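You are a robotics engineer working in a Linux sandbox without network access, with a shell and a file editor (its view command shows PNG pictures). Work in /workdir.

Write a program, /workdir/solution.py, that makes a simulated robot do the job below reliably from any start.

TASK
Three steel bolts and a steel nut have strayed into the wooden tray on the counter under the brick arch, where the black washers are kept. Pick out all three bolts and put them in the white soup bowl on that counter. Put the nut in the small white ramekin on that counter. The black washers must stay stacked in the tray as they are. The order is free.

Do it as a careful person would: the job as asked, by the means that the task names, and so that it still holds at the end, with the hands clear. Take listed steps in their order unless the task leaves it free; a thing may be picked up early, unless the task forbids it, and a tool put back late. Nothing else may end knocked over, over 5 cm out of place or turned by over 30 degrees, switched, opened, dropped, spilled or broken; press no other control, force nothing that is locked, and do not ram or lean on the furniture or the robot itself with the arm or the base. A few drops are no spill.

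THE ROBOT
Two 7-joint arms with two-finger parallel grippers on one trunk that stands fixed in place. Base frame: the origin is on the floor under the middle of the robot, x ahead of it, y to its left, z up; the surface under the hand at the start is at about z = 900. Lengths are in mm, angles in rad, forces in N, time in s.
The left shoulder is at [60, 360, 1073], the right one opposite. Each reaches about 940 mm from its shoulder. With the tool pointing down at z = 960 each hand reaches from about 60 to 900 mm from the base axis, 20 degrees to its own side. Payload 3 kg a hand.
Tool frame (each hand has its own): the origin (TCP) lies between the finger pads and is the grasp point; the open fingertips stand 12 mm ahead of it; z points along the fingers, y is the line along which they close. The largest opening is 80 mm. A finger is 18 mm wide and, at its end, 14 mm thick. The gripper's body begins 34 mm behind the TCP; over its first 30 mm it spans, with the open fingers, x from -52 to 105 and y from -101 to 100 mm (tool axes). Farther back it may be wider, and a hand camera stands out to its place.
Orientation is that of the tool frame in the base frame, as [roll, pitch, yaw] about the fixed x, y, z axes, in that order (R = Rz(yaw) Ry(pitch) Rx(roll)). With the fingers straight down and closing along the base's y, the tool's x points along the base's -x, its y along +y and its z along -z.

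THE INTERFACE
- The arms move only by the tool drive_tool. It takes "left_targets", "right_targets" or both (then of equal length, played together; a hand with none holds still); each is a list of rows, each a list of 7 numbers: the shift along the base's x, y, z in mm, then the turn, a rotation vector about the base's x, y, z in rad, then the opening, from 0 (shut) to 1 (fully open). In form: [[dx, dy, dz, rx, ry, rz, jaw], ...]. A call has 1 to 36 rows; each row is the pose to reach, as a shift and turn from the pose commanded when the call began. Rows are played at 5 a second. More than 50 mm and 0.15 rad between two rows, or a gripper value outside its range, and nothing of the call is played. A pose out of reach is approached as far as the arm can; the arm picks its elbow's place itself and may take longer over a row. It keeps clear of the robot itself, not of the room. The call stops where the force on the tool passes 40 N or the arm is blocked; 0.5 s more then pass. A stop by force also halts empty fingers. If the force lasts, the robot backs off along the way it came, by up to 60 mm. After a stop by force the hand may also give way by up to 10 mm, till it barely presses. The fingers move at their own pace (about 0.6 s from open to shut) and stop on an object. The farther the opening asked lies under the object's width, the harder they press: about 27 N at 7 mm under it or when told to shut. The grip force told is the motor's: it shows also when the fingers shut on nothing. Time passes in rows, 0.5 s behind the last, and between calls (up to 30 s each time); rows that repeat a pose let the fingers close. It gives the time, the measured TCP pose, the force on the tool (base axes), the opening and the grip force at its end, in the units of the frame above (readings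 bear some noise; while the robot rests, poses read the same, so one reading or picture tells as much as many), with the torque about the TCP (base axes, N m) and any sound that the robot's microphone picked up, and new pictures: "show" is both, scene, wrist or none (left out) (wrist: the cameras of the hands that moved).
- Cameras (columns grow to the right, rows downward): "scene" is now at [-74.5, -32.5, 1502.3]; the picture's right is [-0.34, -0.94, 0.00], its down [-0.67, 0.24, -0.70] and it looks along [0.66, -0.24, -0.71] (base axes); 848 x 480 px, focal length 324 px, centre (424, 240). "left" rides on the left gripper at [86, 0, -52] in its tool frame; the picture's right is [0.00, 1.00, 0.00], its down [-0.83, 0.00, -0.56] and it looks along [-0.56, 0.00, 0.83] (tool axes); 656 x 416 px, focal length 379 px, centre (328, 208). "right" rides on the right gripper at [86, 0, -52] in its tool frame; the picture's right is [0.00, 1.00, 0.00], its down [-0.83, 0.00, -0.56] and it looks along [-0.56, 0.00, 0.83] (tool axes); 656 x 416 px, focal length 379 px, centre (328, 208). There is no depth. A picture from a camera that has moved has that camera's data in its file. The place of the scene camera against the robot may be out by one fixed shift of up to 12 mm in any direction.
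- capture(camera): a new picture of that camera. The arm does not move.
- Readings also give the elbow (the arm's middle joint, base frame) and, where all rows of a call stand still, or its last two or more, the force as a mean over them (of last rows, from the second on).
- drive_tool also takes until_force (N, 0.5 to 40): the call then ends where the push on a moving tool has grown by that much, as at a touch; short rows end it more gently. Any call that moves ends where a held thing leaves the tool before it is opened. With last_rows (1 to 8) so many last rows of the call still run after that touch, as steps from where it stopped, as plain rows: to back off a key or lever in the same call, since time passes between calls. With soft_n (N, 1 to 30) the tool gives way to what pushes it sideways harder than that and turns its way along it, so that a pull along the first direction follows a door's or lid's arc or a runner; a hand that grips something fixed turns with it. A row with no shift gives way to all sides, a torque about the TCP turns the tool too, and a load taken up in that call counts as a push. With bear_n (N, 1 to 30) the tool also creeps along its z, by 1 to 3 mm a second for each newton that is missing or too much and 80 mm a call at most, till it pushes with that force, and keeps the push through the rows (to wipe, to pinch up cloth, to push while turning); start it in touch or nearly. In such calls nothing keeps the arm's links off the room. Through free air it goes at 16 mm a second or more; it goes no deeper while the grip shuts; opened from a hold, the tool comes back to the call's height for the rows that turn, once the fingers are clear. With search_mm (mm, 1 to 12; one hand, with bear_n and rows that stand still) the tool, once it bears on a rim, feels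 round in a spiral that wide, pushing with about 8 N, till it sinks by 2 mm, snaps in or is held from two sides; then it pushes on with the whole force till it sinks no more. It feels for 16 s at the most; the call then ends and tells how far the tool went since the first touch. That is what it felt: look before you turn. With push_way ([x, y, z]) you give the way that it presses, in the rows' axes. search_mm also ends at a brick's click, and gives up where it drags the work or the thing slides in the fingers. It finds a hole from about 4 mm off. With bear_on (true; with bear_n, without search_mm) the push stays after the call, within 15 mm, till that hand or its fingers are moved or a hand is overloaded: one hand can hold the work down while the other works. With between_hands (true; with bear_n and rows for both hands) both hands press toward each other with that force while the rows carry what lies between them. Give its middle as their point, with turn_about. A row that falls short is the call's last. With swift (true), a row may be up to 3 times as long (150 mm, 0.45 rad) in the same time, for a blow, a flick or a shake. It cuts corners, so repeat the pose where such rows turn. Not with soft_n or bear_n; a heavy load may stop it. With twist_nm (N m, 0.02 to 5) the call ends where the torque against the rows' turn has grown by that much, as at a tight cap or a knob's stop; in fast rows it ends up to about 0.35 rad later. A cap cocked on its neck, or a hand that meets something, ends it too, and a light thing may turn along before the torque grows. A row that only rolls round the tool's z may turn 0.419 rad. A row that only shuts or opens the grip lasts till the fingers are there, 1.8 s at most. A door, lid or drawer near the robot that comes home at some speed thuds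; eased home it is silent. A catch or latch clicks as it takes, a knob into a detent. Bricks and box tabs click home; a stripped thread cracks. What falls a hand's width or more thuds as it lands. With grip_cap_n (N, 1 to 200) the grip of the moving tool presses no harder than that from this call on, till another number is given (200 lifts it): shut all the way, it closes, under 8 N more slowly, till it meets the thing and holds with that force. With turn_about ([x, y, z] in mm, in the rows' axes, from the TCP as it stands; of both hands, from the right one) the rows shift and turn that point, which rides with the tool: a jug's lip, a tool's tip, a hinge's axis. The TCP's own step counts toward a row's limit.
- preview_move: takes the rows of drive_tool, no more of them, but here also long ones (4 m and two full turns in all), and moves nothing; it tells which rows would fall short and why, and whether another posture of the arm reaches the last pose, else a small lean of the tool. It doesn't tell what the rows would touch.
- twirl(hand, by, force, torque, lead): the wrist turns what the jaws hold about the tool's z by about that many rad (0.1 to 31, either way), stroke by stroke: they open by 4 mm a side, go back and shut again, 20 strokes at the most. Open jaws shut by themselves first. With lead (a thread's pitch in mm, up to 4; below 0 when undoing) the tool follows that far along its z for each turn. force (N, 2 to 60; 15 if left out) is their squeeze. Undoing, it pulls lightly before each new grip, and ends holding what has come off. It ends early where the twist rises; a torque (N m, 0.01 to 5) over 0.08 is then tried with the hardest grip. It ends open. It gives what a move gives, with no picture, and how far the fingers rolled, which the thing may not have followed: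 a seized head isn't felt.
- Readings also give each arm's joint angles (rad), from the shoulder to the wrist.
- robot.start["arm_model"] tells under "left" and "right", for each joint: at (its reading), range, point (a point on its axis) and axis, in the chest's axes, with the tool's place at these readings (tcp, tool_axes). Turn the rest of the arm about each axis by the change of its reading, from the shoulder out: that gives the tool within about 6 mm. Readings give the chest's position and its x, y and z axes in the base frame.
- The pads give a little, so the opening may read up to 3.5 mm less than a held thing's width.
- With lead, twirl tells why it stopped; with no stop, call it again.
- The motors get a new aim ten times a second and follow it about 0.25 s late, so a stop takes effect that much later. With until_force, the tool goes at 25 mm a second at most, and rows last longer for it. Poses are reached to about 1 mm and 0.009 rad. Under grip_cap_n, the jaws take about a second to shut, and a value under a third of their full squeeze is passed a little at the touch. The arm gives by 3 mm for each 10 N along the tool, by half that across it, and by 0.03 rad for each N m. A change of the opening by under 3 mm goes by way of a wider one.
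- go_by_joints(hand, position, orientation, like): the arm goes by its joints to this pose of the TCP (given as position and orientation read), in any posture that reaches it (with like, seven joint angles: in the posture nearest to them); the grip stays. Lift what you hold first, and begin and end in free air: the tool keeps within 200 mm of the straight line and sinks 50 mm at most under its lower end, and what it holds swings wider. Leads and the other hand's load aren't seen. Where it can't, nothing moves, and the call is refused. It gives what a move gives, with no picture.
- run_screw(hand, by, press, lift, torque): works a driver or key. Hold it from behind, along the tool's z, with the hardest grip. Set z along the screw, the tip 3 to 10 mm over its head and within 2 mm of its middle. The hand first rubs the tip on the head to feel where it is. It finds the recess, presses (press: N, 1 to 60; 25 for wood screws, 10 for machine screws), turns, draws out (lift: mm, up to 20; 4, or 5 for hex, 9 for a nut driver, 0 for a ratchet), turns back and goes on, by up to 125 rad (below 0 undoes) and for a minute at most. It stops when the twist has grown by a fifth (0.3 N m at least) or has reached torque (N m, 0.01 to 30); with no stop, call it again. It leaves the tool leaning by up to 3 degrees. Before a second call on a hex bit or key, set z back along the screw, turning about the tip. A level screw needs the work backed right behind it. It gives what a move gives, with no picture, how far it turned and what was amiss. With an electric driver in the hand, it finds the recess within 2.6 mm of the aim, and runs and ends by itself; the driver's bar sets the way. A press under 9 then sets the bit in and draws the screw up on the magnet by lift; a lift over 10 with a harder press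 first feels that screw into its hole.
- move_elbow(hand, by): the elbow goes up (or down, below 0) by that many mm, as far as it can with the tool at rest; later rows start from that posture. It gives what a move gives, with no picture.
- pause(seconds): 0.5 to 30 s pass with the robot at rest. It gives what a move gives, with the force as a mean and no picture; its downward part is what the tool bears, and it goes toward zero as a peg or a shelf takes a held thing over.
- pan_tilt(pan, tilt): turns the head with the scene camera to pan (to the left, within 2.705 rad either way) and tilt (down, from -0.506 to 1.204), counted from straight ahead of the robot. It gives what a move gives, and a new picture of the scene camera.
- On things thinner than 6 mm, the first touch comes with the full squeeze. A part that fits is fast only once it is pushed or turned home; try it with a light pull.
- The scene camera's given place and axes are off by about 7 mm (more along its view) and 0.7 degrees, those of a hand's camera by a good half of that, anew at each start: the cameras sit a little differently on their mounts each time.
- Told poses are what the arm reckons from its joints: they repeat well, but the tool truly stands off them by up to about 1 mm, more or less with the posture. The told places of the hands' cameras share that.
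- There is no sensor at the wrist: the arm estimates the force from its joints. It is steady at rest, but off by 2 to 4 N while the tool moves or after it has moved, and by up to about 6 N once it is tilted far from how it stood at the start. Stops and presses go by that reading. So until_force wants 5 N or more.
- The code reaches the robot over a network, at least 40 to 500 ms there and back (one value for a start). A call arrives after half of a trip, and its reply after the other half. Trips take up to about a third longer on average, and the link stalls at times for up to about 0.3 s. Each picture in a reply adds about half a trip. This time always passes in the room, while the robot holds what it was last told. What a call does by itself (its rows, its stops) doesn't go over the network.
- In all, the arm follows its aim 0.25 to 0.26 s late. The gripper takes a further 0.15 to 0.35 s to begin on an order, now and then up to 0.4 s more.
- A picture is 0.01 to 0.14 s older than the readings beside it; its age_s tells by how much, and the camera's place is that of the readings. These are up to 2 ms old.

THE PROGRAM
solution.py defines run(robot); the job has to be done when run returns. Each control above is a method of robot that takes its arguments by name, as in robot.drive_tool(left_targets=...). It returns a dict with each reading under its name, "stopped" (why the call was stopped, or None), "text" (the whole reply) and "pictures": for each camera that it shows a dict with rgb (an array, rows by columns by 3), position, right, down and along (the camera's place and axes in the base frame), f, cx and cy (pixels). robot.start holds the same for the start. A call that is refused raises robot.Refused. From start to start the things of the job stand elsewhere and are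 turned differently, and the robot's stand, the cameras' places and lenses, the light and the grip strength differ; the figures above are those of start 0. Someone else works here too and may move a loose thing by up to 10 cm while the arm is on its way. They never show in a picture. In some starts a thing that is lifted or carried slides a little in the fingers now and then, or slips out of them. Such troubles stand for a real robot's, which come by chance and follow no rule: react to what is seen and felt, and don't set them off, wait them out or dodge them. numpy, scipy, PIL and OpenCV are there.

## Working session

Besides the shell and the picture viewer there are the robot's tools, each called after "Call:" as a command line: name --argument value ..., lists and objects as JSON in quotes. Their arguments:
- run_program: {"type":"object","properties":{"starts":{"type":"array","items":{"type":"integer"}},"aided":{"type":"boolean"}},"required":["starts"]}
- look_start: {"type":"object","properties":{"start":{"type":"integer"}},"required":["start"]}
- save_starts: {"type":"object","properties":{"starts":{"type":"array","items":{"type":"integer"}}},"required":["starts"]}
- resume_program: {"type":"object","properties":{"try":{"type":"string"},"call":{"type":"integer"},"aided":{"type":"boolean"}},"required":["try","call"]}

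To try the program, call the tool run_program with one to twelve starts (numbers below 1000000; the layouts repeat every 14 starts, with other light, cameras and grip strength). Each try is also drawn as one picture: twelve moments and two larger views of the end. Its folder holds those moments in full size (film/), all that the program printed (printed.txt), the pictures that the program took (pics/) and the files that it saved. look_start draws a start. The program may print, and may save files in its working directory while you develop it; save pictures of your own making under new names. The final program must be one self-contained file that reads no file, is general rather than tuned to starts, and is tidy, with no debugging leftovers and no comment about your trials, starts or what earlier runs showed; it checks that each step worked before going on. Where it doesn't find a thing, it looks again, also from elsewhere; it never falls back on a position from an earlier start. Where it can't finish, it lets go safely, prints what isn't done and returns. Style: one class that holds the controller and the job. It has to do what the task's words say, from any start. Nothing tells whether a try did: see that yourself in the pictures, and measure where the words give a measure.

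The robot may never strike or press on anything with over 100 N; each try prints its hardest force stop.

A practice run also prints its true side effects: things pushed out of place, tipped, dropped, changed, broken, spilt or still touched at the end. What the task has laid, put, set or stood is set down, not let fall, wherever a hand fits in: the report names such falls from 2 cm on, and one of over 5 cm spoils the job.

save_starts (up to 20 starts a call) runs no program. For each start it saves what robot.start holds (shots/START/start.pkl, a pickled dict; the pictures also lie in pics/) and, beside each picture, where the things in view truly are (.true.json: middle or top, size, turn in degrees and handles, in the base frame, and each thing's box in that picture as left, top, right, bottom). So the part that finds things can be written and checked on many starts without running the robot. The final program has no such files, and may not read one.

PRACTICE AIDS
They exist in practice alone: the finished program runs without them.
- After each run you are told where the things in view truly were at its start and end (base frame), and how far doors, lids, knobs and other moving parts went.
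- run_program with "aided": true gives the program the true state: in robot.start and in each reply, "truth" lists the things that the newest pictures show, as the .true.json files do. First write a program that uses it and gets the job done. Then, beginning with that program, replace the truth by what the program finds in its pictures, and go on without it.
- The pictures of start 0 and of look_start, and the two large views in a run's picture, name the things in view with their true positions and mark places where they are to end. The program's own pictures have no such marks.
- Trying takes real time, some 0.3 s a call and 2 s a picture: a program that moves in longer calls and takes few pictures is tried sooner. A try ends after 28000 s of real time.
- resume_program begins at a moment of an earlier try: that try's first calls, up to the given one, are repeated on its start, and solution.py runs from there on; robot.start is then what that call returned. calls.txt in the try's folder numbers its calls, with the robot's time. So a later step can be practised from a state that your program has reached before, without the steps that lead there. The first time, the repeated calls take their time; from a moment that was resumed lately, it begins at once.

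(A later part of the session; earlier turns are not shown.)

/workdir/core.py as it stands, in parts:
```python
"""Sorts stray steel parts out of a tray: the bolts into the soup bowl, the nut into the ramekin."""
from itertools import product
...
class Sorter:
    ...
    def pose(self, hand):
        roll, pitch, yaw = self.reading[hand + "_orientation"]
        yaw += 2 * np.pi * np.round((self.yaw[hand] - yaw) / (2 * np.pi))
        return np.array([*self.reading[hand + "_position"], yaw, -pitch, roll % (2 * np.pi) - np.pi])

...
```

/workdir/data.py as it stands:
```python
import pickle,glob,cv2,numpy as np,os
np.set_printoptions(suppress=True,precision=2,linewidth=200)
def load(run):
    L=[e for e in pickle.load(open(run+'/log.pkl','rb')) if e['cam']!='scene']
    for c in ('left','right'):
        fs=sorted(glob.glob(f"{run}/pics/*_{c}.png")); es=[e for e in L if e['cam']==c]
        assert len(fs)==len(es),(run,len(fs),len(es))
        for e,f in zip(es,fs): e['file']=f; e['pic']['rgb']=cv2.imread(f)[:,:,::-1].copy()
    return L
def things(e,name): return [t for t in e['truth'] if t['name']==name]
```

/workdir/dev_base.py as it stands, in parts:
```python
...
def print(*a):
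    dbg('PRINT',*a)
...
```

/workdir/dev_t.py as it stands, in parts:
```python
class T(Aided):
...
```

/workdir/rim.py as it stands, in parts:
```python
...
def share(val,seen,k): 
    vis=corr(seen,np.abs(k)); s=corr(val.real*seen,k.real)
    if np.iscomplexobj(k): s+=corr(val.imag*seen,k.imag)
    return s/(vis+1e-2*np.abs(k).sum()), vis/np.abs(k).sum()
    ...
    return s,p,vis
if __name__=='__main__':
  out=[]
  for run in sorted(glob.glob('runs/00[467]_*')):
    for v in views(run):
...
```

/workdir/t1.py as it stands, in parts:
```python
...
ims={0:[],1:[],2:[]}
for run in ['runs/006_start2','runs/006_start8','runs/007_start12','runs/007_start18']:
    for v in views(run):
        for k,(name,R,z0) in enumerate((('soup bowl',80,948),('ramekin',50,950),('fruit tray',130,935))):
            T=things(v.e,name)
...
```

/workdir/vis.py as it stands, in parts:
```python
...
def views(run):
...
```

View /workdir/dbg/a.png

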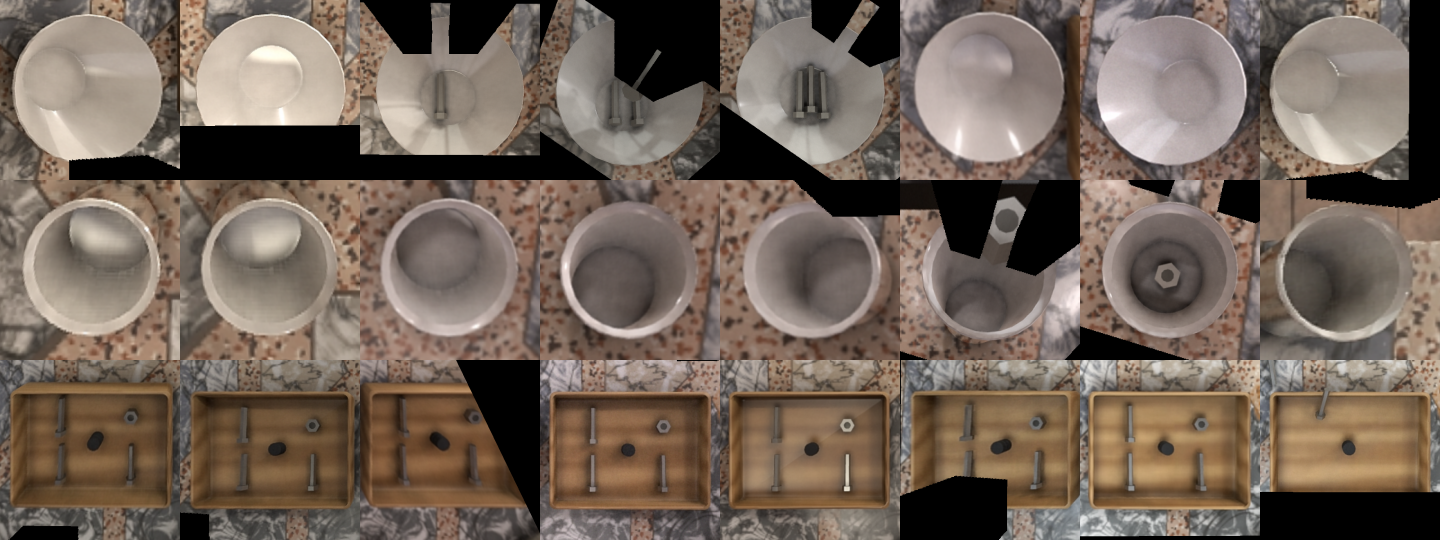

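```bash
cd /workdir && cp core.py core_aided_v1.py && cat > p_head.py <<'E'
"""Sorts stray steel parts out of a tray: the bolts into the soup bowl, the nut into the ramekin.

The hand cameras are first calibrated on the counter's pattern and map the counter. Tray, vessels and parts are found
by fitting their outlines to the pictures. Grips and releases are planned against a height model of these things. A
part that no single arm can take all the way is set down on free counter, where the other hand takes it over.

Lengths are in mm, in the base frame. A hand's pose is (x, y, z, yaw, pitch, roll): yaw is the way to the camera's
side of the hand, and pitch leans the fingers that way. A part's pose is (x, y, z, yaw, slope, spin) of its axis.
"""
from itertools import combinations, product
from types import SimpleNamespace

import cv2
import numpy as np
from scipy import ndimage
from scipy.optimize import least_squares
from scipy.spatial.transform import Rotation

HANDS = ("left", "right")
SIDE = {"left": 1, "right": -1}
OTHER = {"left": "right", "right": "left"}
SHOULDERS = {hand: np.array([60.0, 360.0 * SIDE[hand], 1073.0]) for hand in HANDS}
UPPER_ARM, FOREARM = 326.6, 392.8
WRIST_BEHIND, WRIST_ASIDE = 207.0, 88.0
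CAMERA = np.array([86.0, 0.0, -52.0])
FINGERTIP = 12.0
FULL_OPENING = 80.0

COUNTER = 900.0
CARRY_LEVEL = COUNTER + 76
TRAVEL_LEVEL = COUNTER + 105
AREA = np.array([[380.0, -800.0], [1100.0, 620.0]])

# half: half of the outer size; round: the corners' radius; lip: the rim's width; edge: the height at which its outline
# shows; the inside falls from the rim's height to the floor's between the two distances "wall" from the outline.
HOLDERS = {
    "tray": SimpleNamespace(half=(95, 130), round=10, lip=5.5, edge=34, rim=35, floor=6, wall=(7, 8)),
    "bowl": SimpleNamespace(half=(80, 80), round=80, lip=0.5, edge=45, rim=48, floor=5, wall=(5, 44)),
    "ramekin": SimpleNamespace(half=(50, 50), round=50, lip=7.5, edge=47, rim=50, floor=4, wall=(6, 18)),
}
# prisms: (sides, corner radius, from, to) along the axis; rest: the middle's height and the axis's slope when lying.
PARTS = {
    "bolt": SimpleNamespace(count=3, goal="bowl", prisms=((6, 5.0, -30, 23), (6, 9.2, 23, 30)), rest=(6.3, 0.07)),
    "nut": SimpleNamespace(count=1, goal="ramekin", prisms=((6, 12.1, -5, 5), (12, 5.6, 5, 5)), rest=(5.0, np.pi / 2)),
}
WASHERS = SimpleNamespace(radius=11.0, height=18.0)


class Sorter:
    """The controller and the job."""

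    def __init__(self, robot):
        self.robot = robot
        self.reading = robot.start
        self.yaw = {hand: SIDE[hand] * np.pi for hand in HANDS}
        self.opening = {hand: FULL_OPENING for hand in HANDS}
        self.mounts = {hand: np.zeros(6) for hand in HANDS}
        self.casts = {hand: 0.0 for hand in HANDS}
        self.random = np.random.default_rng(0)
        self.pattern = self.flat = self.washers = None
        self.places = {}
        self.parts = []
        self.delivered = {kind: 0 for kind in PARTS}

    # -------------------------------------------------------------- geometry

    @staticmethod
    def frame(poses):
        return Rotation.from_euler("ZYX", np.asarray(poses, float)[..., 3:] * [1, -1, 1]).as_matrix()

    def tool_axes(self, poses):
        return self.frame(poses) * [1, -1, -1]

    @staticmethod
    def heading(angle):
        return np.stack([np.cos(angle), np.sin(angle)], -1)

    @staticmethod
    def distance(a, b):
        """The level distance between points."""
        return np.hypot(a[..., 0] - b[..., 0], a[..., 1] - b[..., 1])

    @staticmethod
    def at_height(pose, z):
        return np.array([*pose[:2], z, *pose[3:]])

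    @staticmethod
    def grid(low, high, step):
        axes = [np.arange(a, b, step, dtype=np.float32) for a, b in zip(low, high)]
        return np.stack(np.meshgrid(*axes, indexing="ij"), -1)

    def local(self, xy, centre, angle):
        return (xy[..., :2] - centre[:2]) @ self.heading(angle + np.array([0, np.pi / 2])).T

    def depth_in(self, name, xy, place=None):
        """How far points lie inside a holder's outline; a place is (x, y, angle)."""
        holder, place = HOLDERS[name], self.places[name] if place is None else place
        beyond = np.abs(self.local(xy, place, place[2])) - holder.half + holder.round
        x, y = beyond[..., 0], beyond[..., 1]
        return holder.round - np.hypot(np.maximum(x, 0), np.maximum(y, 0)) - np.minimum(np.maximum(x, y), 0)

    def support(self, xy, margin=0.0):
        """The height of counter, tray and vessels, with their walls widened by the margin."""
        height = 0
        for name in self.places:
            holder, depth = HOLDERS[name], self.depth_in(name, xy)
            inside = np.interp(depth - margin, holder.wall, [holder.rim, holder.floor])
            height = np.maximum(height, inside * (depth > -margin))
        return COUNTER + height

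    def pose(self, hand):
        roll, pitch, yaw = self.reading[hand + "_orientation"]
        yaw += 2 * np.pi * np.round((self.yaw[hand] - yaw) / (2 * np.pi))
        return np.array([*self.reading[hand + "_position"], yaw, -pitch, roll % (2 * np.pi) - np.pi])

E
cat > p_vision.py <<'E'
    # --------------------------------------------------------------- cameras

    def make_view(self, hand, picture):
        """A hand camera's picture with its geometry, its edges and a mask of what the fingers leave clear."""
        view = SimpleNamespace(hand=hand, picture=picture, log=np.log(picture["rgb"].astype(np.float32) + 8))
        self.mount(view, self.mounts[hand])
        view.edges = self.edges(view.log, 1.3, 0.012)
        view.clear = np.ones(view.log.shape[:2], np.float32)
        pose, gap = self.pose(hand), self.reading[hand + "_width"] / 2
        profile = ((-1, 13), (15, 13), (15, -5), (28, -22), (28, -34), (-1, -34))
        blocks = [[(x, side * (gap + y), z) for x in (-10, 10) for y, z in profile] for side in (-1, 1)]
        if self.holding(hand):
            blocks.append(list(product((-40, 40 if gap < 9 else 16), (-gap - 6, gap + 6), (-4, 20))))
        for block in blocks:
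            corners = self.project(view, pose[:3] + np.array(block) @ self.tool_axes(pose).T)
            cv2.fillConvexPoly(view.clear, cv2.convexHull(corners.astype(np.int32)), 0)
        return view

    @staticmethod
    def mount(view, error):
        """Corrects the camera's told place by a shift (mm) and a turn (1/500 rad) in its own axes."""
        axes = np.column_stack([view.picture[name] for name in ("right", "down", "along")])
        view.origin = view.picture["position"] + axes @ error[:3]
        view.axes = axes @ Rotation.from_rotvec(error[3:] / 500).as_matrix()
        view.middle = np.array([view.picture["cx"], view.picture["cy"]]) - 0.5

    @staticmethod
    def project(view, points):
        ahead = (points - view.origin) @ view.axes
        return (view.middle + view.picture["f"] * ahead[..., :2] / np.maximum(ahead[..., 2:], 1)).astype(np.float32)

    @staticmethod
    def unproject(view, pixels, z):
        rays = (pixels - view.middle) / view.picture["f"] @ view.axes[:, :2].T + view.axes[:, 2]
        return view.origin[:2] + rays[..., :2] * (z - view.origin[2]) / np.minimum(rays[..., 2:], -0.05)

    def sample(self, view, image, points):
        return cv2.remap(image, self.project(view, points), None, cv2.INTER_LINEAR)

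    def from_above(self, view, xy, z):
        """The picture as it falls on the level plane at z, and where that is seen."""
        points = np.dstack([xy, np.full(xy.shape[:2], z)])
        seen = ndimage.minimum_filter(self.sample(view, view.clear, points) > 0.99, 7)
        return self.sample(view, view.log, points), seen

    @staticmethod
    def blur(image, sigma):
        return cv2.GaussianBlur(image.astype(np.float32), (0, 0), sigma)

    def edges(self, log, sigma, faint):
        """Cosine and sine of twice the gradient's direction; they fade where the gradient is faint."""
        smooth = self.blur(log, sigma)
        u, v = cv2.Sobel(smooth, -1, 0, 1, scale=1 / 8), cv2.Sobel(smooth, -1, 1, 0, scale=1 / 8)
        uu, uv, vv = (cv2.transform(product_, np.full((1, 3), 1 / 3)) for product_ in (u * u, u * v, v * v))
        return np.dstack([uu - vv, 2 * uv]) / (uu + vv + faint ** 2)[..., None]

    def warmth(self, view, log):
        """Red against blue: near 0 on porcelain and steel, near 1 on wood."""
        return self.blur(log[..., 0] - log[..., 2], 1) - self.casts[view.hand]

    @staticmethod
    def correlate(image, kernel):
        return cv2.filter2D(image.astype(np.float32), -1, kernel.astype(np.float32), borderType=cv2.BORDER_CONSTANT)

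    def edge_match(self, edges, weights, normal):
        """At each place, how well edges agree with a template of weighted normal directions."""
        weights = weights / weights.sum()
        return (self.correlate(edges[..., 0], weights * np.cos(2 * normal))
                + self.correlate(edges[..., 1], weights * np.sin(2 * normal)))

    def calibrate(self, views):
        """Finds how the cameras sit on their mounts: all views must put a mark of the counter at one place."""
        finder = cv2.SIFT_create(1500, contrastThreshold=0.02)
        marks = [finder.detectAndCompute(cv2.cvtColor(view.picture["rgb"], cv2.COLOR_RGB2GRAY), None) for view in views]
        pixels = [cv2.KeyPoint_convert(points) for points, _ in marks]
        first = np.cumsum([0] + [len(points) for points in pixels])
        pairs = np.array([(first[i] + match.queryIdx, first[j] + match.trainIdx)
                          for i, j in combinations(range(len(views)), 2)
                          for match in cv2.BFMatcher(crossCheck=True).match(marks[i][1], marks[j][1])])

        def gaps(errors):
            self.mounts = dict(zip(HANDS, errors.reshape(2, 6)))
            for view in views:
                self.mount(view, self.mounts[view.hand])
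            spots = np.vstack([self.unproject(view, points, COUNTER) for view, points in zip(views, pixels)])
            return spots[pairs[:, 0]] - spots[pairs[:, 1]]

        errors = np.zeros(12)
        for limit in (30, 2):
            pairs = pairs[np.linalg.norm(gaps(errors), axis=1) < limit]
            errors = least_squares(lambda e: np.append(gaps(e), 0.3 * e), errors, loss="soft_l1", f_scale=0.5).x
        gaps(errors)

    def texture(self, log):
        grey = log[..., 1]
        return self.blur(grey, 1.2) - self.blur(grey, 3)

    def likeness(self, a, b, sigma):
        return self.blur(a * b, sigma) / np.sqrt((self.blur(a * a, sigma) + 1e-4) * (self.blur(b * b, sigma) + 1e-4))

    def map_counter(self, views):
        """The counter is flat and bare where views from different places show the same pattern on it."""
        xy = self.grid(*AREA, 1.0)
        logs, seens = zip(*(self.from_above(view, xy, COUNTER) for view in views))
        textures = [self.texture(log) * seen for log, seen in zip(logs, seens)]
        votes = np.zeros((len(views), *xy.shape[:2]), np.uint8)
        for i, j in combinations(range(len(views)), 2):
            if self.distance(views[i].origin, views[j].origin) > 120:
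                votes[[i, j]] += ndimage.grey_opening(self.likeness(textures[i], textures[j], 4) > 0.6, 17)
        self.flat = votes.any(0)
        self.pattern = sum(vote * texture for vote, texture in zip(votes, textures)) / np.maximum(votes.sum(0), 1)
        for hand in HANDS:
            warmths = [self.warmth(view, log)[vote > 0] for view, log, vote in zip(views, logs, votes) if view.hand == hand]
            self.casts[hand] += np.percentile(np.concatenate(warmths), 20)

    @staticmethod
    def on_map(image, xy):
        return ndimage.map_coordinates(image.astype(np.float32), np.moveaxis(xy[..., :2] - AREA[0], -1, 0), order=1)

    # ------------------------------------------------------ tray and vessels

    def holder_match(self, view, name, xy, angles):
        """For each place and angle: how well the holder fits there, times the share that is seen; and that share."""
        holder, step = HOLDERS[name], xy[1, 0, 0] - xy[0, 0, 0]
        log, seen = self.from_above(view, xy, COUNTER + holder.edge)
        edges = self.edges(log, 0.7, 0.02 * step) * seen[..., None]
        warmth = self.warmth(view, log)
        colour = seen & (warmth > 0.55 if name == "tray" else np.abs(warmth) < 0.22)
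        reach = step * (np.hypot(*holder.half) // step + 4)
        for angle in angles:
            depth = self.depth_in(name, self.grid((-reach,) * 2, (reach + step / 2,) * 2, step), np.array([0, 0, angle]))
            normal = np.arctan2(*np.gradient(depth)[::-1])
            rim = np.exp(-(depth / step) ** 2) + np.exp(-((depth - holder.lip) / step) ** 2)
            inside = (depth > 3) / (depth > 3).sum()
            filled = self.correlate(colour, inside) / (self.correlate(seen, inside) + 0.01)
            yield self.edge_match(edges, rim, normal) * filled, self.correlate(seen, rim / rim.sum())

    def best_place(self, views, name, low, high, step, angles):
        """The place between two corners where a holder fits the views best, how well, and how much of it is seen."""
        border = np.hypot(*HOLDERS[name].half) + 5
        xy = self.grid(low - border, high + border, step)
        fit, seen = sum(np.array(list(self.holder_match(view, name, xy, angles))) for view in views).swapaxes(0, 1)
        merit = np.where(((xy >= low) & (xy <= high)).all(-1), fit / (seen + 0.25 * len(views)), -1)
        best = np.unravel_index(np.argmax(merit), merit.shape)
        return np.array([*xy[best[1:]], angles[best[0]]]), fit[best] / (seen[best] + 0.01), seen[best]

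    def refine_place(self, views, name, place):
        angles = place[2] + (np.linspace(-0.06, 0.06, 7) if name == "tray" else np.zeros(1))
        return self.best_place(views, name, place[:2] - 10, place[:2] + 10, 1.5 if name == "tray" else 1.0, angles)

    def locate(self, views, name):
        """Searches the whole counter for a holder."""
        step, angles = (4.0, np.arange(-1.6, 1.6, 0.08)) if name == "tray" else (2.0, [0.0])
        place, fit, seen = self.refine_place(views, name, self.best_place(views, name, *AREA, step, angles)[0])
        self.debug = (place, fit, seen)
        found = fit > 0.35 and seen > 1.2
        if found:
            self.places[name] = place
        return found

    # ----------------------------------------------------------------- parts

    def steel(self, view):
        """For each pixel, from 0 to 1: it is grey, and it does not show the bare counter."""
        xy = self.seen_ground(view)
        log, _ = self.from_above(view, xy, COUNTER)
        bare = np.clip(self.likeness(self.texture(log), self.on_map(self.pattern, xy), 2.5) * 2.5 - 1.1, 0, 1)
        pixels = self.grid((0, 0), view.clear.shape, 1.0)[..., ::-1]
        cells = (self.unproject(view, pixels, COUNTER) - xy[0, 0]).astype(np.float32)
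        bare = cv2.remap(bare, cells[..., 1], cells[..., 0], cv2.INTER_LINEAR)
        return np.clip((0.6 - self.warmth(view, view.log)) / 0.3, 0, 1) * (1 - bare) * view.clear

    def seen_ground(self, view):
        rows, columns = view.clear.shape
        corners = self.unproject(view, np.array(list(product((0, columns), (0, rows)))), COUNTER)
        corners = np.clip(corners, view.origin[:2] - 320, view.origin[:2] + 320)
        return self.grid(corners.min(0), corners.max(0), 1.0)

    def part_guesses(self, view, kind):
        """Rough poses from flat templates: a grey strip between two edges, or a grey disc with a hole."""
        xy, level = self.seen_ground(view), COUNTER + 11
        log, seen = self.from_above(view, xy, level)
        edges = self.edges(log, 0.7, 0.03) * seen[..., None]
        steel = self.sample(view, view.steel, np.dstack([xy, np.full(seen.shape, level)]))
        patch, maps = self.grid((-38, -38), (39, 39), 1.0), []
        angles = np.arange(0, np.pi, np.pi / 30) if kind == "bolt" else np.zeros(1)
        for angle in angles:
            along, across = np.moveaxis(self.local(patch, np.zeros(2), angle), -1, 0)
            if kind == "bolt":
                outside, normal = np.maximum(np.abs(along) - 30, np.abs(across) - 5), angle + np.pi / 2
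                lines = np.exp(-(np.abs(across) - 4.7) ** 2 / 2) * (np.abs(along) < 27)
            else:
                outside, normal = np.hypot(along, across) - 11, np.arctan2(across, along)
                lines = np.exp(-outside ** 2 / 2) + 2 * np.exp(-(outside + 5.4) ** 2 / 2)
            body, around = outside < 0, (outside > 3) & (outside < 8)
            maps.append(self.edge_match(edges, lines, normal)
                        + self.correlate(steel, 0.7 * body / body.sum() - 0.35 * around / around.sum()))
        merit = np.max(maps, 0) * seen * self.on_worktop(xy)
        peaks = np.argwhere((merit == ndimage.maximum_filter(merit, 15)) & (merit > 0.5))
        guesses = []
        for i, j in sorted(peaks, key=lambda peak: -merit[tuple(peak)])[:PARTS[kind].count + 3]:
            point, (height, slope) = np.array([*xy[i, j], level]), PARTS[kind].rest
            ray = (point - view.origin) / (level - view.origin[2])
            floor = min(self.support(point), COUNTER + 6)
            guesses.append(np.array([*(point + ray * (floor + height - level)), angles[np.argmax([m[i, j] for m in maps])], slope, 0]))
        return guesses

    def on_worktop(self, xy):
        near = np.max([self.depth_in(name, xy) for name in self.places], 0) > -45
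        return near | (self.on_map(self.flat, xy) > 0.5)

    @staticmethod
    def wireframe(kind):
        """Pieces of a part's edges: middle, run, and the normals of the two faces that meet there."""
        pieces = []
        for sides, radius, start, end in PARTS[kind].prisms:
            turn = np.arange(2 * sides + 2) * np.pi / sides
            spokes, axis = np.column_stack([0 * turn, np.cos(turn), np.sin(turn)]), np.array([1.0, 0, 0])
            for k in range(0, 2 * sides, 2):
                a, face, b, next_face = radius * spokes[k], spokes[k + 1], radius * spokes[k + 2], spokes[k + 3]
                lines = [(a + end * axis, b + end * axis, axis, face if end > start else axis)]
                if end > start:
                    lines += [(a + start * axis, b + start * axis, -axis, face), (b + start * axis, b + end * axis, face, next_face)]
                for p, q, one, other in lines:
                    count = int(np.ceil(np.linalg.norm(q - p) / 5.5))
                    pieces += [(p + (q - p) * (i + 0.5) / count, (q - p) / count, one, other) for i in range(count)]
        return np.array(pieces).swapaxes(0, 1)

    def part_match(self, view, kind, wire, poses):
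        """How well a part's visible edges and its grey body agree with the picture, for each pose."""
        middles, runs, one, other = wire
        frames = self.frame(poses)
        sight = (view.origin - poses[:, None, :3]) @ frames - middles
        facing = ((sight * one).sum(-1) > 0).astype(int) + ((sight * other).sum(-1) > 0)
        turned = frames.swapaxes(1, 2)
        points = poses[:, None, :3] + middles @ turned
        pixels = self.project(view, points)
        du, dv = np.moveaxis(self.project(view, points + runs @ turned) - pixels, -1, 0)
        length = np.hypot(du, dv) + 1e-6
        edges = cv2.remap(view.edges, pixels, None, cv2.INTER_LINEAR)
        agreement = (edges[..., 0] * (du * du - dv * dv) - edges[..., 1] * 2 * du * dv) / length ** 2
        weights = np.array([0, 1, 0.25 if kind == "bolt" else 1])[facing] * length
        clear = cv2.remap(view.clear, pixels, None, cv2.INTER_NEAREST)
        outline = (agreement * weights * clear).sum(1) / (weights * (0.6 * clear + 0.4)).sum(1)
        if kind == "bolt":
            body = np.array([(x, 0, 0) for x in np.linspace(-27, 27, 10)] + [(26.5, -6, 0), (26.5, 6, 0)])
        else:
            body = np.column_stack([np.full(8, 3), 8 * self.heading(np.arange(8) * np.pi / 4)])
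        body = poses[:, None, :3] + body @ turned
        grey = self.sample(view, view.steel, body).sum(1) / (self.sample(view, view.clear, body).sum(1) + 0.01)
        return outline * (0.3 + 0.7 * grey)

    def evolve(self, views, kind, poses, spread, rounds):
        """Improves a crowd of poses by keeping the best and scattering them ever less."""
        wire = self.wireframe(kind)
        for scale in np.geomspace(1, 0.15, rounds):
            fits = np.mean([self.part_match(view, kind, wire, poses) for view in views], 0)
            best = poses[np.argsort(-fits)[:12]]
            poses = np.vstack([best, np.repeat(best, 14, 0) + self.random.normal(size=(168, 6)) * spread * scale])
        return SimpleNamespace(kind=kind, pose=best[0], fit=fits.max())

    def fit_lying(self, views, kind, guess):
        poses = np.tile(guess, (300, 1))
        poses[:, :2] += self.random.normal(0, 1, (300, 2))
        if kind == "bolt":
            poses[:, :2] += self.random.normal(0, 5, (300, 1)) * self.heading(guess[3])
            poses[:, 3] += self.random.normal(0, 0.04, 300) + np.pi * (np.arange(300) % 2)
        else:
            poses[:, 3] = self.random.uniform(0, np.pi / 3, 300)
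        return self.evolve(views, kind, poses, np.array([1.2, 1.2, 0, 0.04 if kind == "bolt" else 0.15, 0, 0]), 6)

E
cat > t2.py <<'E'
import sys,time
from data import *
src=open('p_head.py').read()+open('p_vision.py').read()+'''
    def holding(self,hand): return 4<self.reading[hand+'_width']<70 and self.reading[hand+'_finger_force']>10
'''
exec(src)
TN={'tray':'fruit tray','bowl':'soup bowl','ramekin':'ramekin'}
def setup(run,locate=False):
    L=load(run); S=Sorter(SimpleNamespace(start={}))
    def mk(e):
        S.reading=e['reading']; v=S.make_view(e['cam'],e['pic']); v.e=e; return v
    n=10 if run<'runs/007' else 8
    f=run.replace('runs/','dbg/')+'.st'
    if os.path.exists(f) and not locate: S.mounts,S.casts,S.flat,S.pattern,S.places=pickle.load(open(f,'rb'))
    else:
        t=time.time(); V=[mk(e) for e in L[:n]]; S.calibrate(V); t1=time.time(); S.map_counter(V); t2=time.time(); o=[]
        for name in HOLDERS:
            S.locate(V,name); T=[t for e in L[:n] for t in things(e,TN[name])][0]
            o+=[S.debug[0]-[*T['centre'][:2],0],np.array(S.debug[1:])]
        print(run[5:],*o,np.array(list(S.casts.values())),np.diff([t,t1,t2,time.time()]).round(),flush=True)
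        pickle.dump((S.mounts,S.casts,S.flat,S.pattern.astype('f4'),S.places),open(f,'wb'))
    return S,L,mk,n
def save(f,im): cv2.imwrite('dbg/'+f,np.clip(im,0,255).astype('u1')[...,::-1] if im.ndim==3 else np.clip(im,0,255).astype('u1'))
RUNS=sorted(glob.glob('runs/00[467]_*'))
if __name__=='__main__':
    F=[]
    for run in RUNS:
        S,L,mk,n=setup(run,True); F.append(cv2.resize((S.flat*(160+S.pattern*400))[::-1,::-1],None,fx=1/3,fy=1/3,interpolation=cv2.INTER_AREA))
    save('a.png',np.vstack([np.hstack(F[i:i+3]) for i in (8,11,14)]))
E
python3 t2.py
```

```text
004_start1 [-0.02 -0.02  0.  ] [0.34 5.87] [ 0.73 -0.27  0.  ] [0.79 4.21] [ 0.58 -1.42  0.  ] [0.79 2.71] [0.09 0.11] [ 5.  4. 30.]
004_start3 [0.98 0.48 0.  ] [0.38 6.66] [-0.27  0.73  0.  ] [0.78 5.58] [-1.42  0.58  0.  ] [0.73 4.22] [0.18 0.17] [ 5.  3. 23.]
004_start9 [-1.02 -0.02  0.  ] [0.29 5.3 ] [-1.27 -0.27  0.  ] [0.79 3.45] [-0.42  0.58  0.  ] [0.72 4.9 ] [0.07 0.19] [ 6.  4. 31.]
006_start2 [-0.52 -0.02  0.  ] [0.37 6.05] [-0.27 -0.27  0.  ] [0.82 6.49] [-0.42 -0.42  0.  ] [0.75 5.  ] [0.06 0.16] [ 4.  3. 22.]
006_start4 [-0.02  1.48  0.  ] [0.44 6.03] [-1.27  0.73  0.  ] [0.81 5.38] [-0.42 -0.42  0.  ] [0.74 4.49] [0.06 0.12] [ 5.  4. 24.]
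006_start5 [-0.02 -0.02  0.  ] [0.42 6.99] [-1.27 -0.27  0.  ] [0.82 3.49] [-0.42 -0.42  0.  ] [0.74 4.69] [-0.01  0.1 ] [ 5.  4. 31.]
006_start6 [-0.52 -0.52  0.  ] [0.46 6.66] [ 1.73 -1.27  0.  ] [0.77 4.68] [ 1.58 -2.42  0.  ] [0.71 3.73] [0.06 0.06] [ 5.  4. 29.]
006_start7 [ 0.48 -0.02  0.  ] [0.39 7.09] [ 0.73 -0.27  0.  ] [0.72 5.97] [-0.42 -0.42  0.  ] [0.72 3.65] [0.11 0.1 ] [ 5.  4. 27.]
006_start8 [-0.02  0.48  0.  ] [0.39 6.78] [-0.27  0.73  0.  ] [0.85 6.33] [-1.42 -0.42  0.  ] [0.78 4.95] [0.05 0.12] [ 5.  4. 28.]
007_start10 [-1.02 -0.02  0.  ] [0.4  5.21] [-0.27 -1.27  0.  ] [0.79 4.15] [-0.42 -1.42  0.  ] [0.74 2.45] [0.17 0.21] [ 3.  3. 21.]
007_start11 [-0.52 -0.52  0.  ] [0.48 5.24] [-0.27 -0.27  0.  ] [0.88 5.48] [-0.42 -1.42  0.  ] [0.78 2.28] [0.04 0.05] [ 4.  3. 17.]
007_start12 [-0.52 -1.52  0.  ] [0.3  5.54] [ 0.73 -1.27  0.  ] [0.79 4.56] [ 0.58 -1.42  0.  ] [0.74 3.63] [0.13 0.12] [ 3.  2. 17.]
007_start13 [-0.52 -0.02  0.  ] [0.44 5.09] [-0.27 -0.27  0.  ] [0.87 4.53] [ 0.58 -0.42  0.  ] [0.8  3.61] [0.03 0.09] [ 3.  2. 19.]
007_start14 [ 0.98 -0.02  0.  ] [0.37 5.23] [0.73 0.73 0.  ] [0.69 4.89] [0.58 0.58 0.  ] [0.69 3.89] [0.06 0.04] [ 4.  3. 20.]
007_start15 [0.48 2.48 0.  ] [0.29 5.14] [2.73 3.73 0.  ] [0.74 3.21] [2.58 2.58 0.  ] [0.75 3.06] [0.12 0.06] [ 4.  3. 24.]
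007_start18 [ 1.48 -0.02  0.  ] [0.32 5.1 ] [0.73 0.73 0.  ] [0.81 4.97] [0.58 0.58 0.  ] [0.7 3.5] [-0.01  0.01] [ 4.  3. 20.]
007_start22 [-0.02  1.98  0.  ] [0.47 4.91] [-0.27 -0.27  0.  ] [0.84 5.2 ] [-0.42 -1.42  0.  ] [0.81 4.35] [0.05 0.07] [ 2.  2. 18.]
```

View /workdir/dbg/a.png

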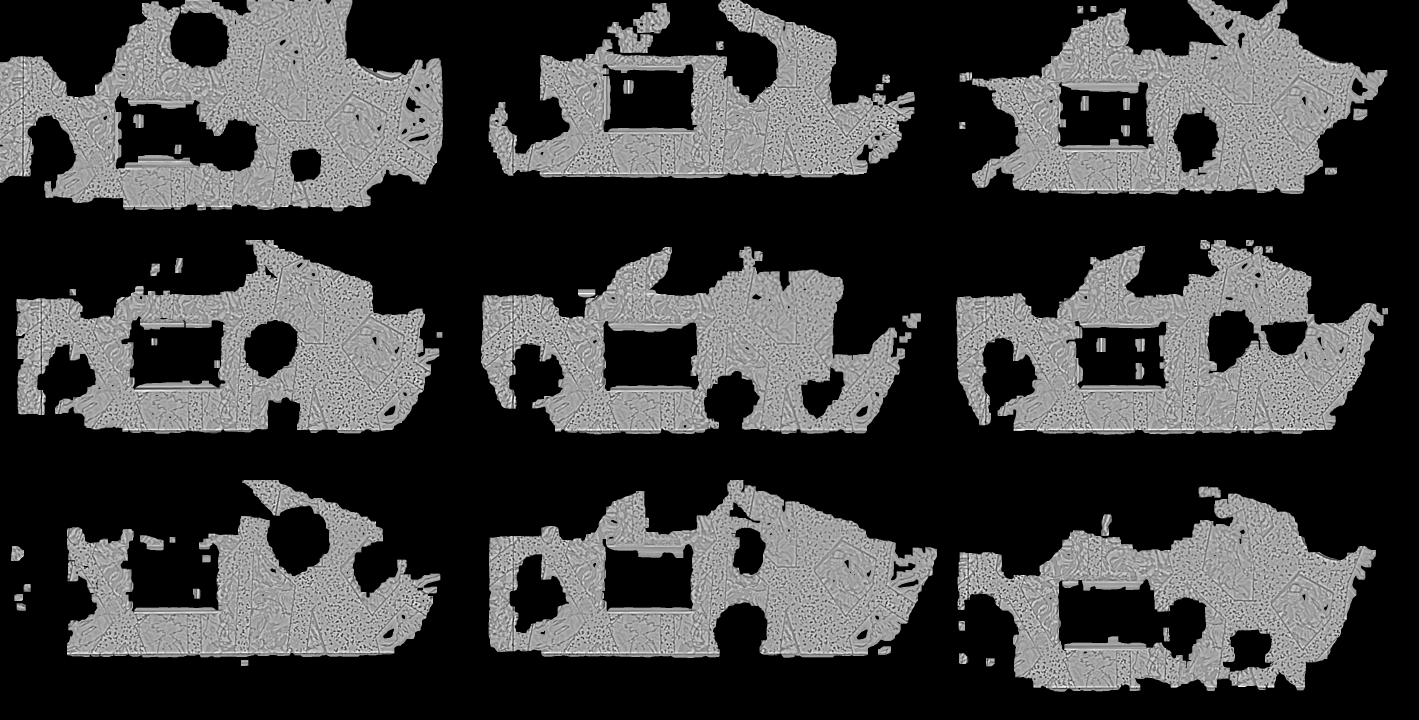

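```bash
cd /workdir && python3 - <<'E'
s=open('p_vision.py').read()
a=s.index("    def holder_match("); b=s.index("    def refine_place")
s=s[:a]+'''    def best_place(self, views, name, low, high, step, angles):
        """The place between two corners where a holder's rim and colour fit best, how well, and how much is seen."""
        holder = HOLDERS[name]
        border = step * (np.hypot(*holder.half) // step + 4)
        xy, patch = self.grid(low - border, high + border, step), self.grid([-border] * 2, [border + step / 2] * 2, step)
        edges = colour = seen = 0
        for view in views:
            log, mask = self.from_above(view, xy, COUNTER + holder.edge)
            warmth = self.warmth(view, log)
            edges += mask[..., None] * self.edges(log, 0.7, 0.02)
            colour += 1.0 * mask * (warmth > 0.45 if name == "tray" else np.abs(warmth) < 0.22)
            seen += 1.0 * mask
        allowed, results = ((xy >= low) & (xy <= high)).all(-1), []
        for angle in angles:
            depth = self.depth_in(name, patch, np.array([0, 0, angle]))
            rim = np.exp(-(depth / step) ** 2) + np.exp(-((depth - holder.lip) / step) ** 2)
            share = self.correlate(seen, rim / rim.sum())
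            filled = self.correlate(colour, depth > 3) / (self.correlate(seen, depth > 3) + 1)
            fit = self.edge_match(edges, rim, np.arctan2(*np.gradient(depth)[::-1])) * filled
            merit = np.where(allowed, fit / (share + 0.25 * len(views)), -1)
            best = np.unravel_index(np.argmax(merit), merit.shape)
            results.append((merit[best], np.array([*xy[best], angle]), fit[best] / (share[best] + 0.01), share[best]))
        return max(results, key=lambda result: result[0])[1:]

'''+s[b:]
s=s.replace("fit > 0.35 and seen","fit > 0.25 and seen").replace("for limit in (30, 2):\n            pairs = pairs[np.linalg.norm(gaps(errors), axis=1) < limit]\n            errors = least_squares(lambda e: np.append(gaps(e), 0.3 * e)","for limit in (30, 5, 2.5):\n            near = np.linalg.norm(gaps(errors), axis=1) < limit\n            errors = least_squares(lambda e: np.append(gaps(e)[near], 0.3 * e)")
s=s.replace("        self.flat = votes.any(0)\n","        self.flat = votes.any(0)\n")
s=s.replace("    @staticmethod\n    def on_map(",'''    def clear_holders_from_map(self):
        xy = self.grid(*AREA, 1.0)
        self.flat &= np.max([self.depth_in(name, xy) for name in self.places], 0) < 0
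        self.pattern *= self.flat

    @staticmethod
    def on_map(''')
open('p_vision.py','w').write(s)
s=open('t2.py').read()
s=s.replace("        print(run[5:]","        S.clear_holders_from_map()\n        print(run[5:]")
open('t2.py','w').write(s)
E
cat > t3.py <<'E'
from t2 import *
cv2.setNumThreads(1)
def one(run):
    S,L,mk,n=setup(run); out=[]
    for k,e in enumerate(L):
        if k<n-1: continue
        t=time.time(); v=mk(e); v.steel=S.steel(v); z=S.pose(e['cam'])[2]-900
        for kind in PARTS:
            D=[S.fit_lying([v],kind,g) for g in S.part_guesses(v,kind)]
            T=things(e,kind); used=set()
            for t_ in T:
                c=np.array(t_['centre']); a=np.radians(t_['yaw'])
                pts=c+np.outer([-1,-.5,0,.5,1],[np.cos(a),np.sin(a),0])*(30 if kind=='bolt' else 12)
                vis=S.sample(v,v.clear,pts[None]).mean()
                ray=c+np.outer(np.linspace(8,60,30),(v.origin-c)/(v.origin-c)[2]); vis*=(S.support(ray)<ray[:,2]).all()
                where=([nm for nm in S.places if S.depth_in(nm,c)>0]+['counter'])[0]
                odd=abs(c[2]-min(S.support(c),906)-PARTS[kind].rest[0])>2.5
                m=[i for i,d in enumerate(D) if S.distance(d.pose,c)<(35 if odd or vis<1 else 9)]; used|=set(m)
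                b=max((D[i] for i in m),key=lambda d:d.fit,default=None)
                da=0 if b is None else (np.degrees(b.pose[3]-a)%360-180 if kind=='bolt' else (np.degrees(b.pose[3]-a)+30)%60-30)
                if c[2]<950: out.append(dict(run=run,k=k,kind=kind,true=1,vis=vis,where=where,odd=odd,z=z,dist=np.linalg.norm(c-v.origin),fit=b.fit if b else 0,err=b.pose[:2]-c[:2] if b else np.zeros(2),da=da,c=c))
            for i,d in enumerate(D):
                if i not in used: out.append(dict(run=run,k=k,kind=kind,true=0,fit=d.fit,c=d.pose[:3],z=z,dist=np.linalg.norm(d.pose[:3]-v.origin),where=([nm for nm in S.places if S.depth_in(nm,d.pose)>0]+['counter'])[0],near=min([S.distance(d.pose,np.array(x['centre'])) for x in e['truth'] if x['name'] in('bolt','nut','tap washer')]+[999])))
    return out
if __name__=='__main__':
    from multiprocessing import Pool
    with Pool(2) as p: pickle.dump(sum(p.map(one,RUNS[3:],1),[]),open('dbg/parts.pkl','wb'))
E
cat > t3s.py <<'E'
from t2 import *
O=pickle.load(open('dbg/parts.pkl','rb'))
for kind in PARTS:
    for w in ('tray','counter','bowl','ramekin'):
      for lo,hi in ((0,230),(230,360),(360,560)):
        A=[o for o in O if o['kind']==kind and o['where']==w and lo<o['dist']<hi]
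        T=[o for o in A if o['true'] and o['vis']>.99 and not o['odd']]; F=[o for o in A if not o['true']]
        if not T: T=[dict(fit=0,err=np.zeros(2),da=0)]
        print(kind,w,hi,len(T),'miss',sum(o['fit']==0 for o in T),'fit',np.percentile([o['fit'] for o in T if o['fit']] or [0],[0,10,50]),'err',np.percentile([np.linalg.norm(o['err']) for o in T],[50,95,100]),'da',np.percentile([abs(o['da']) for o in T],[90,100]).round(),'false',np.array(sorted([o['fit'] for o in F if o['near']>40])[::-1][:3]),np.array(sorted([o['fit'] for o in F if o['near']<=40])[::-1][:3]))
E
rm dbg/*.st; export OMP_NUM_THREADS=1 OPENBLAS_NUM_THREADS=1; time python3 t3.py | tail -8; python3 t3s.py
```

```text
007_start10 [-1. -1.  0.] [0.67 5.21] [ 0. -1.  0.] [0.82 4.14] [ 0. -1.  0.] [0.74 2.44] [0.17 0.21] [3. 2. 3.]
007_start11 [-0.5 -0.5  0. ] [0.69 5.23] [ 0. -1.  0.] [0.88 5.48] [-1. -1.  0.] [0.79 2.29] [0.04 0.05] [4. 2. 3.]
007_start12 [-0.5 -2.5  0. ] [0.51 5.54] [ 1. -2.  0.] [0.8  4.57] [ 1. -2.  0.] [0.76 3.63] [0.13 0.12] [3. 2. 3.]
007_start13 [-0.5  0.   0. ] [0.7  5.09] [0. 0. 0.] [0.88 4.53] [0. 0. 0.] [0.8  3.61] [0.03 0.09] [3. 2. 3.]
007_start14 [0. 0. 0.] [0.65 5.24] [1. 1. 0.] [0.7  4.89] [0. 1. 0.] [0.71 3.9 ] [0.06 0.04] [3. 2. 3.]
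007_start15 [0.5 1.5 0. ] [0.57 5.13] [2. 3. 0.] [0.76 3.22] [3. 3. 0.] [0.75 3.06] [0.12 0.06] [3. 2. 3.]
007_start18 [0.5 0.  0. ] [0.68 5.1 ] [0. 0. 0.] [0.81 4.97] [0. 0. 0.] [0.71 3.51] [-0.01  0.01] [5. 2. 3.]
007_start22 [0.5 1.  0. ] [0.7  4.95] [-1.  0.  0.] [0.86 5.2 ] [-1. -1.  0.] [0.81 4.34] [0.05 0.07] [3. 2. 3.]
bolt tray 230 86 miss 0 fit [0.52 0.57 0.7 ] err [0.9  3.4  4.56] da [1. 4.] false [0.42 0.39 0.39] [0.36 0.34 0.32]
bolt tray 360 43 miss 0 fit [0.58 0.68 0.72] err [0.91 2.58 3.3 ] da [2. 3.] false [0.49 0.48 0.33] [0.4  0.38 0.38]
bolt tray 560 27 miss 3 fit [0.58 0.59 0.65] err [0.77 2.4  2.7 ] da [1. 6.] false [0.5  0.48 0.47] [0.45]
bolt counter 230 42 miss 0 fit [0.4  0.42 0.59] err [1.16 6.48 8.77] da [ 2. 30.] false [0.52 0.51 0.49] [0.5  0.48 0.41]
bolt counter 360 22 miss 0 fit [0.4  0.46 0.55] err [1.07 5.38 7.33] da [3. 8.] false [0.58 0.54 0.54] [0.43 0.37 0.37]
bolt counter 560 20 miss 4 fit [0.4  0.43 0.5 ] err [1.55 4.92 7.09] da [  4. 166.] false [0.56 0.55 0.53] [0.5  0.48 0.46]
bolt bowl 230 39 miss 8 fit [0.44 0.52 0.65] err [1.1  7.77 8.25] da [ 15. 180.] false [0.57 0.56 0.52] [0.55 0.51 0.47]
bolt bowl 360 4 miss 1 fit [0.43 0.48 0.67] err [3.64 7.44 7.69] da [6. 9.] false [0.58 0.54 0.53] [0.31]
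bolt bowl 560 4 miss 3 fit [0.69 0.69 0.69] err [0.   5.42 6.37] da [1. 2.] false [0.56 0.53 0.5 ] []
bolt ramekin 230 1 miss 1 fit [0. 0. 0.] err [0. 0. 0.] da [0. 0.] false [0.46 0.46 0.45] [0.42 0.41 0.39]
bolt ramekin 360 1 miss 1 fit [0. 0. 0.] err [0. 0. 0.] da [0. 0.] false [0.46 0.46 0.45] [0.35]
bolt ramekin 560 1 miss 1 fit [0. 0. 0.] err [0. 0. 0.] da [0. 0.] false [0.55 0.54 0.51] []
nut tray 230 45 miss 0 fit [0.55 0.77 0.87] err [0.9  3.7  3.98] da [4. 6.] false [] [0.62 0.62 0.61]
nut tray 360 22 miss 0 fit [0.38 0.82 0.87] err [1.35 4.54 5.76] da [3. 5.] false [0.2  0.18 0.16] [0.64 0.62 0.61]
nut tray 560 9 miss 0 fit [0.88 0.89 0.92] err [1.05 2.01 2.1 ] da [1. 2.] false [0.27] [0.67 0.67 0.66]
nut counter 230 21 miss 0 fit [0.44 0.51 0.71] err [0.73 1.63 1.71] da [6. 6.] false [0.55 0.46 0.45] [0.41 0.39 0.39]
nut counter 360 5 miss 0 fit [0.43 0.43 0.45] err [1.28 2.77 3.  ] da [5. 5.] false [0.47 0.45 0.42] [0.44 0.42 0.41]
nut counter 560 5 miss 0 fit [0.44 0.45 0.5 ] err [2.1  3.24 3.3 ] da [4. 5.] false [0.43 0.41 0.4 ] [0.4  0.36 0.32]
nut bowl 230 1 miss 1 fit [0. 0. 0.] err [0. 0. 0.] da [0. 0.] false [0.43 0.39 0.39] [0.6  0.57 0.49]
nut bowl 360 1 miss 1 fit [0. 0. 0.] err [0. 0. 0.] da [0. 0.] false [0.42 0.38 0.38] [0.56 0.51 0.44]
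nut bowl 560 1 miss 1 fit [0. 0. 0.] err [0. 0. 0.] da [0. 0.] false [0.38 0.38 0.35] [0.55 0.38]
nut ramekin 230 6 miss 0 fit [0.87 0.88 0.95] err [0.67 1.84 2.08] da [3. 4.] false [0.35 0.34 0.33] [0.43 0.39 0.36]
nut ramekin 360 1 miss 1 fit [0. 0. 0.] err [0. 0. 0.] da [0. 0.] false [0.42 0.4  0.38] []
nut ramekin 560 1 miss 1 fit [0. 0. 0.] err [0. 0. 0.] da [0. 0.] false [0.37 0.35 0.34] []
real	3m41.723s
user	7m7.822s
sys	0m4.641s
```

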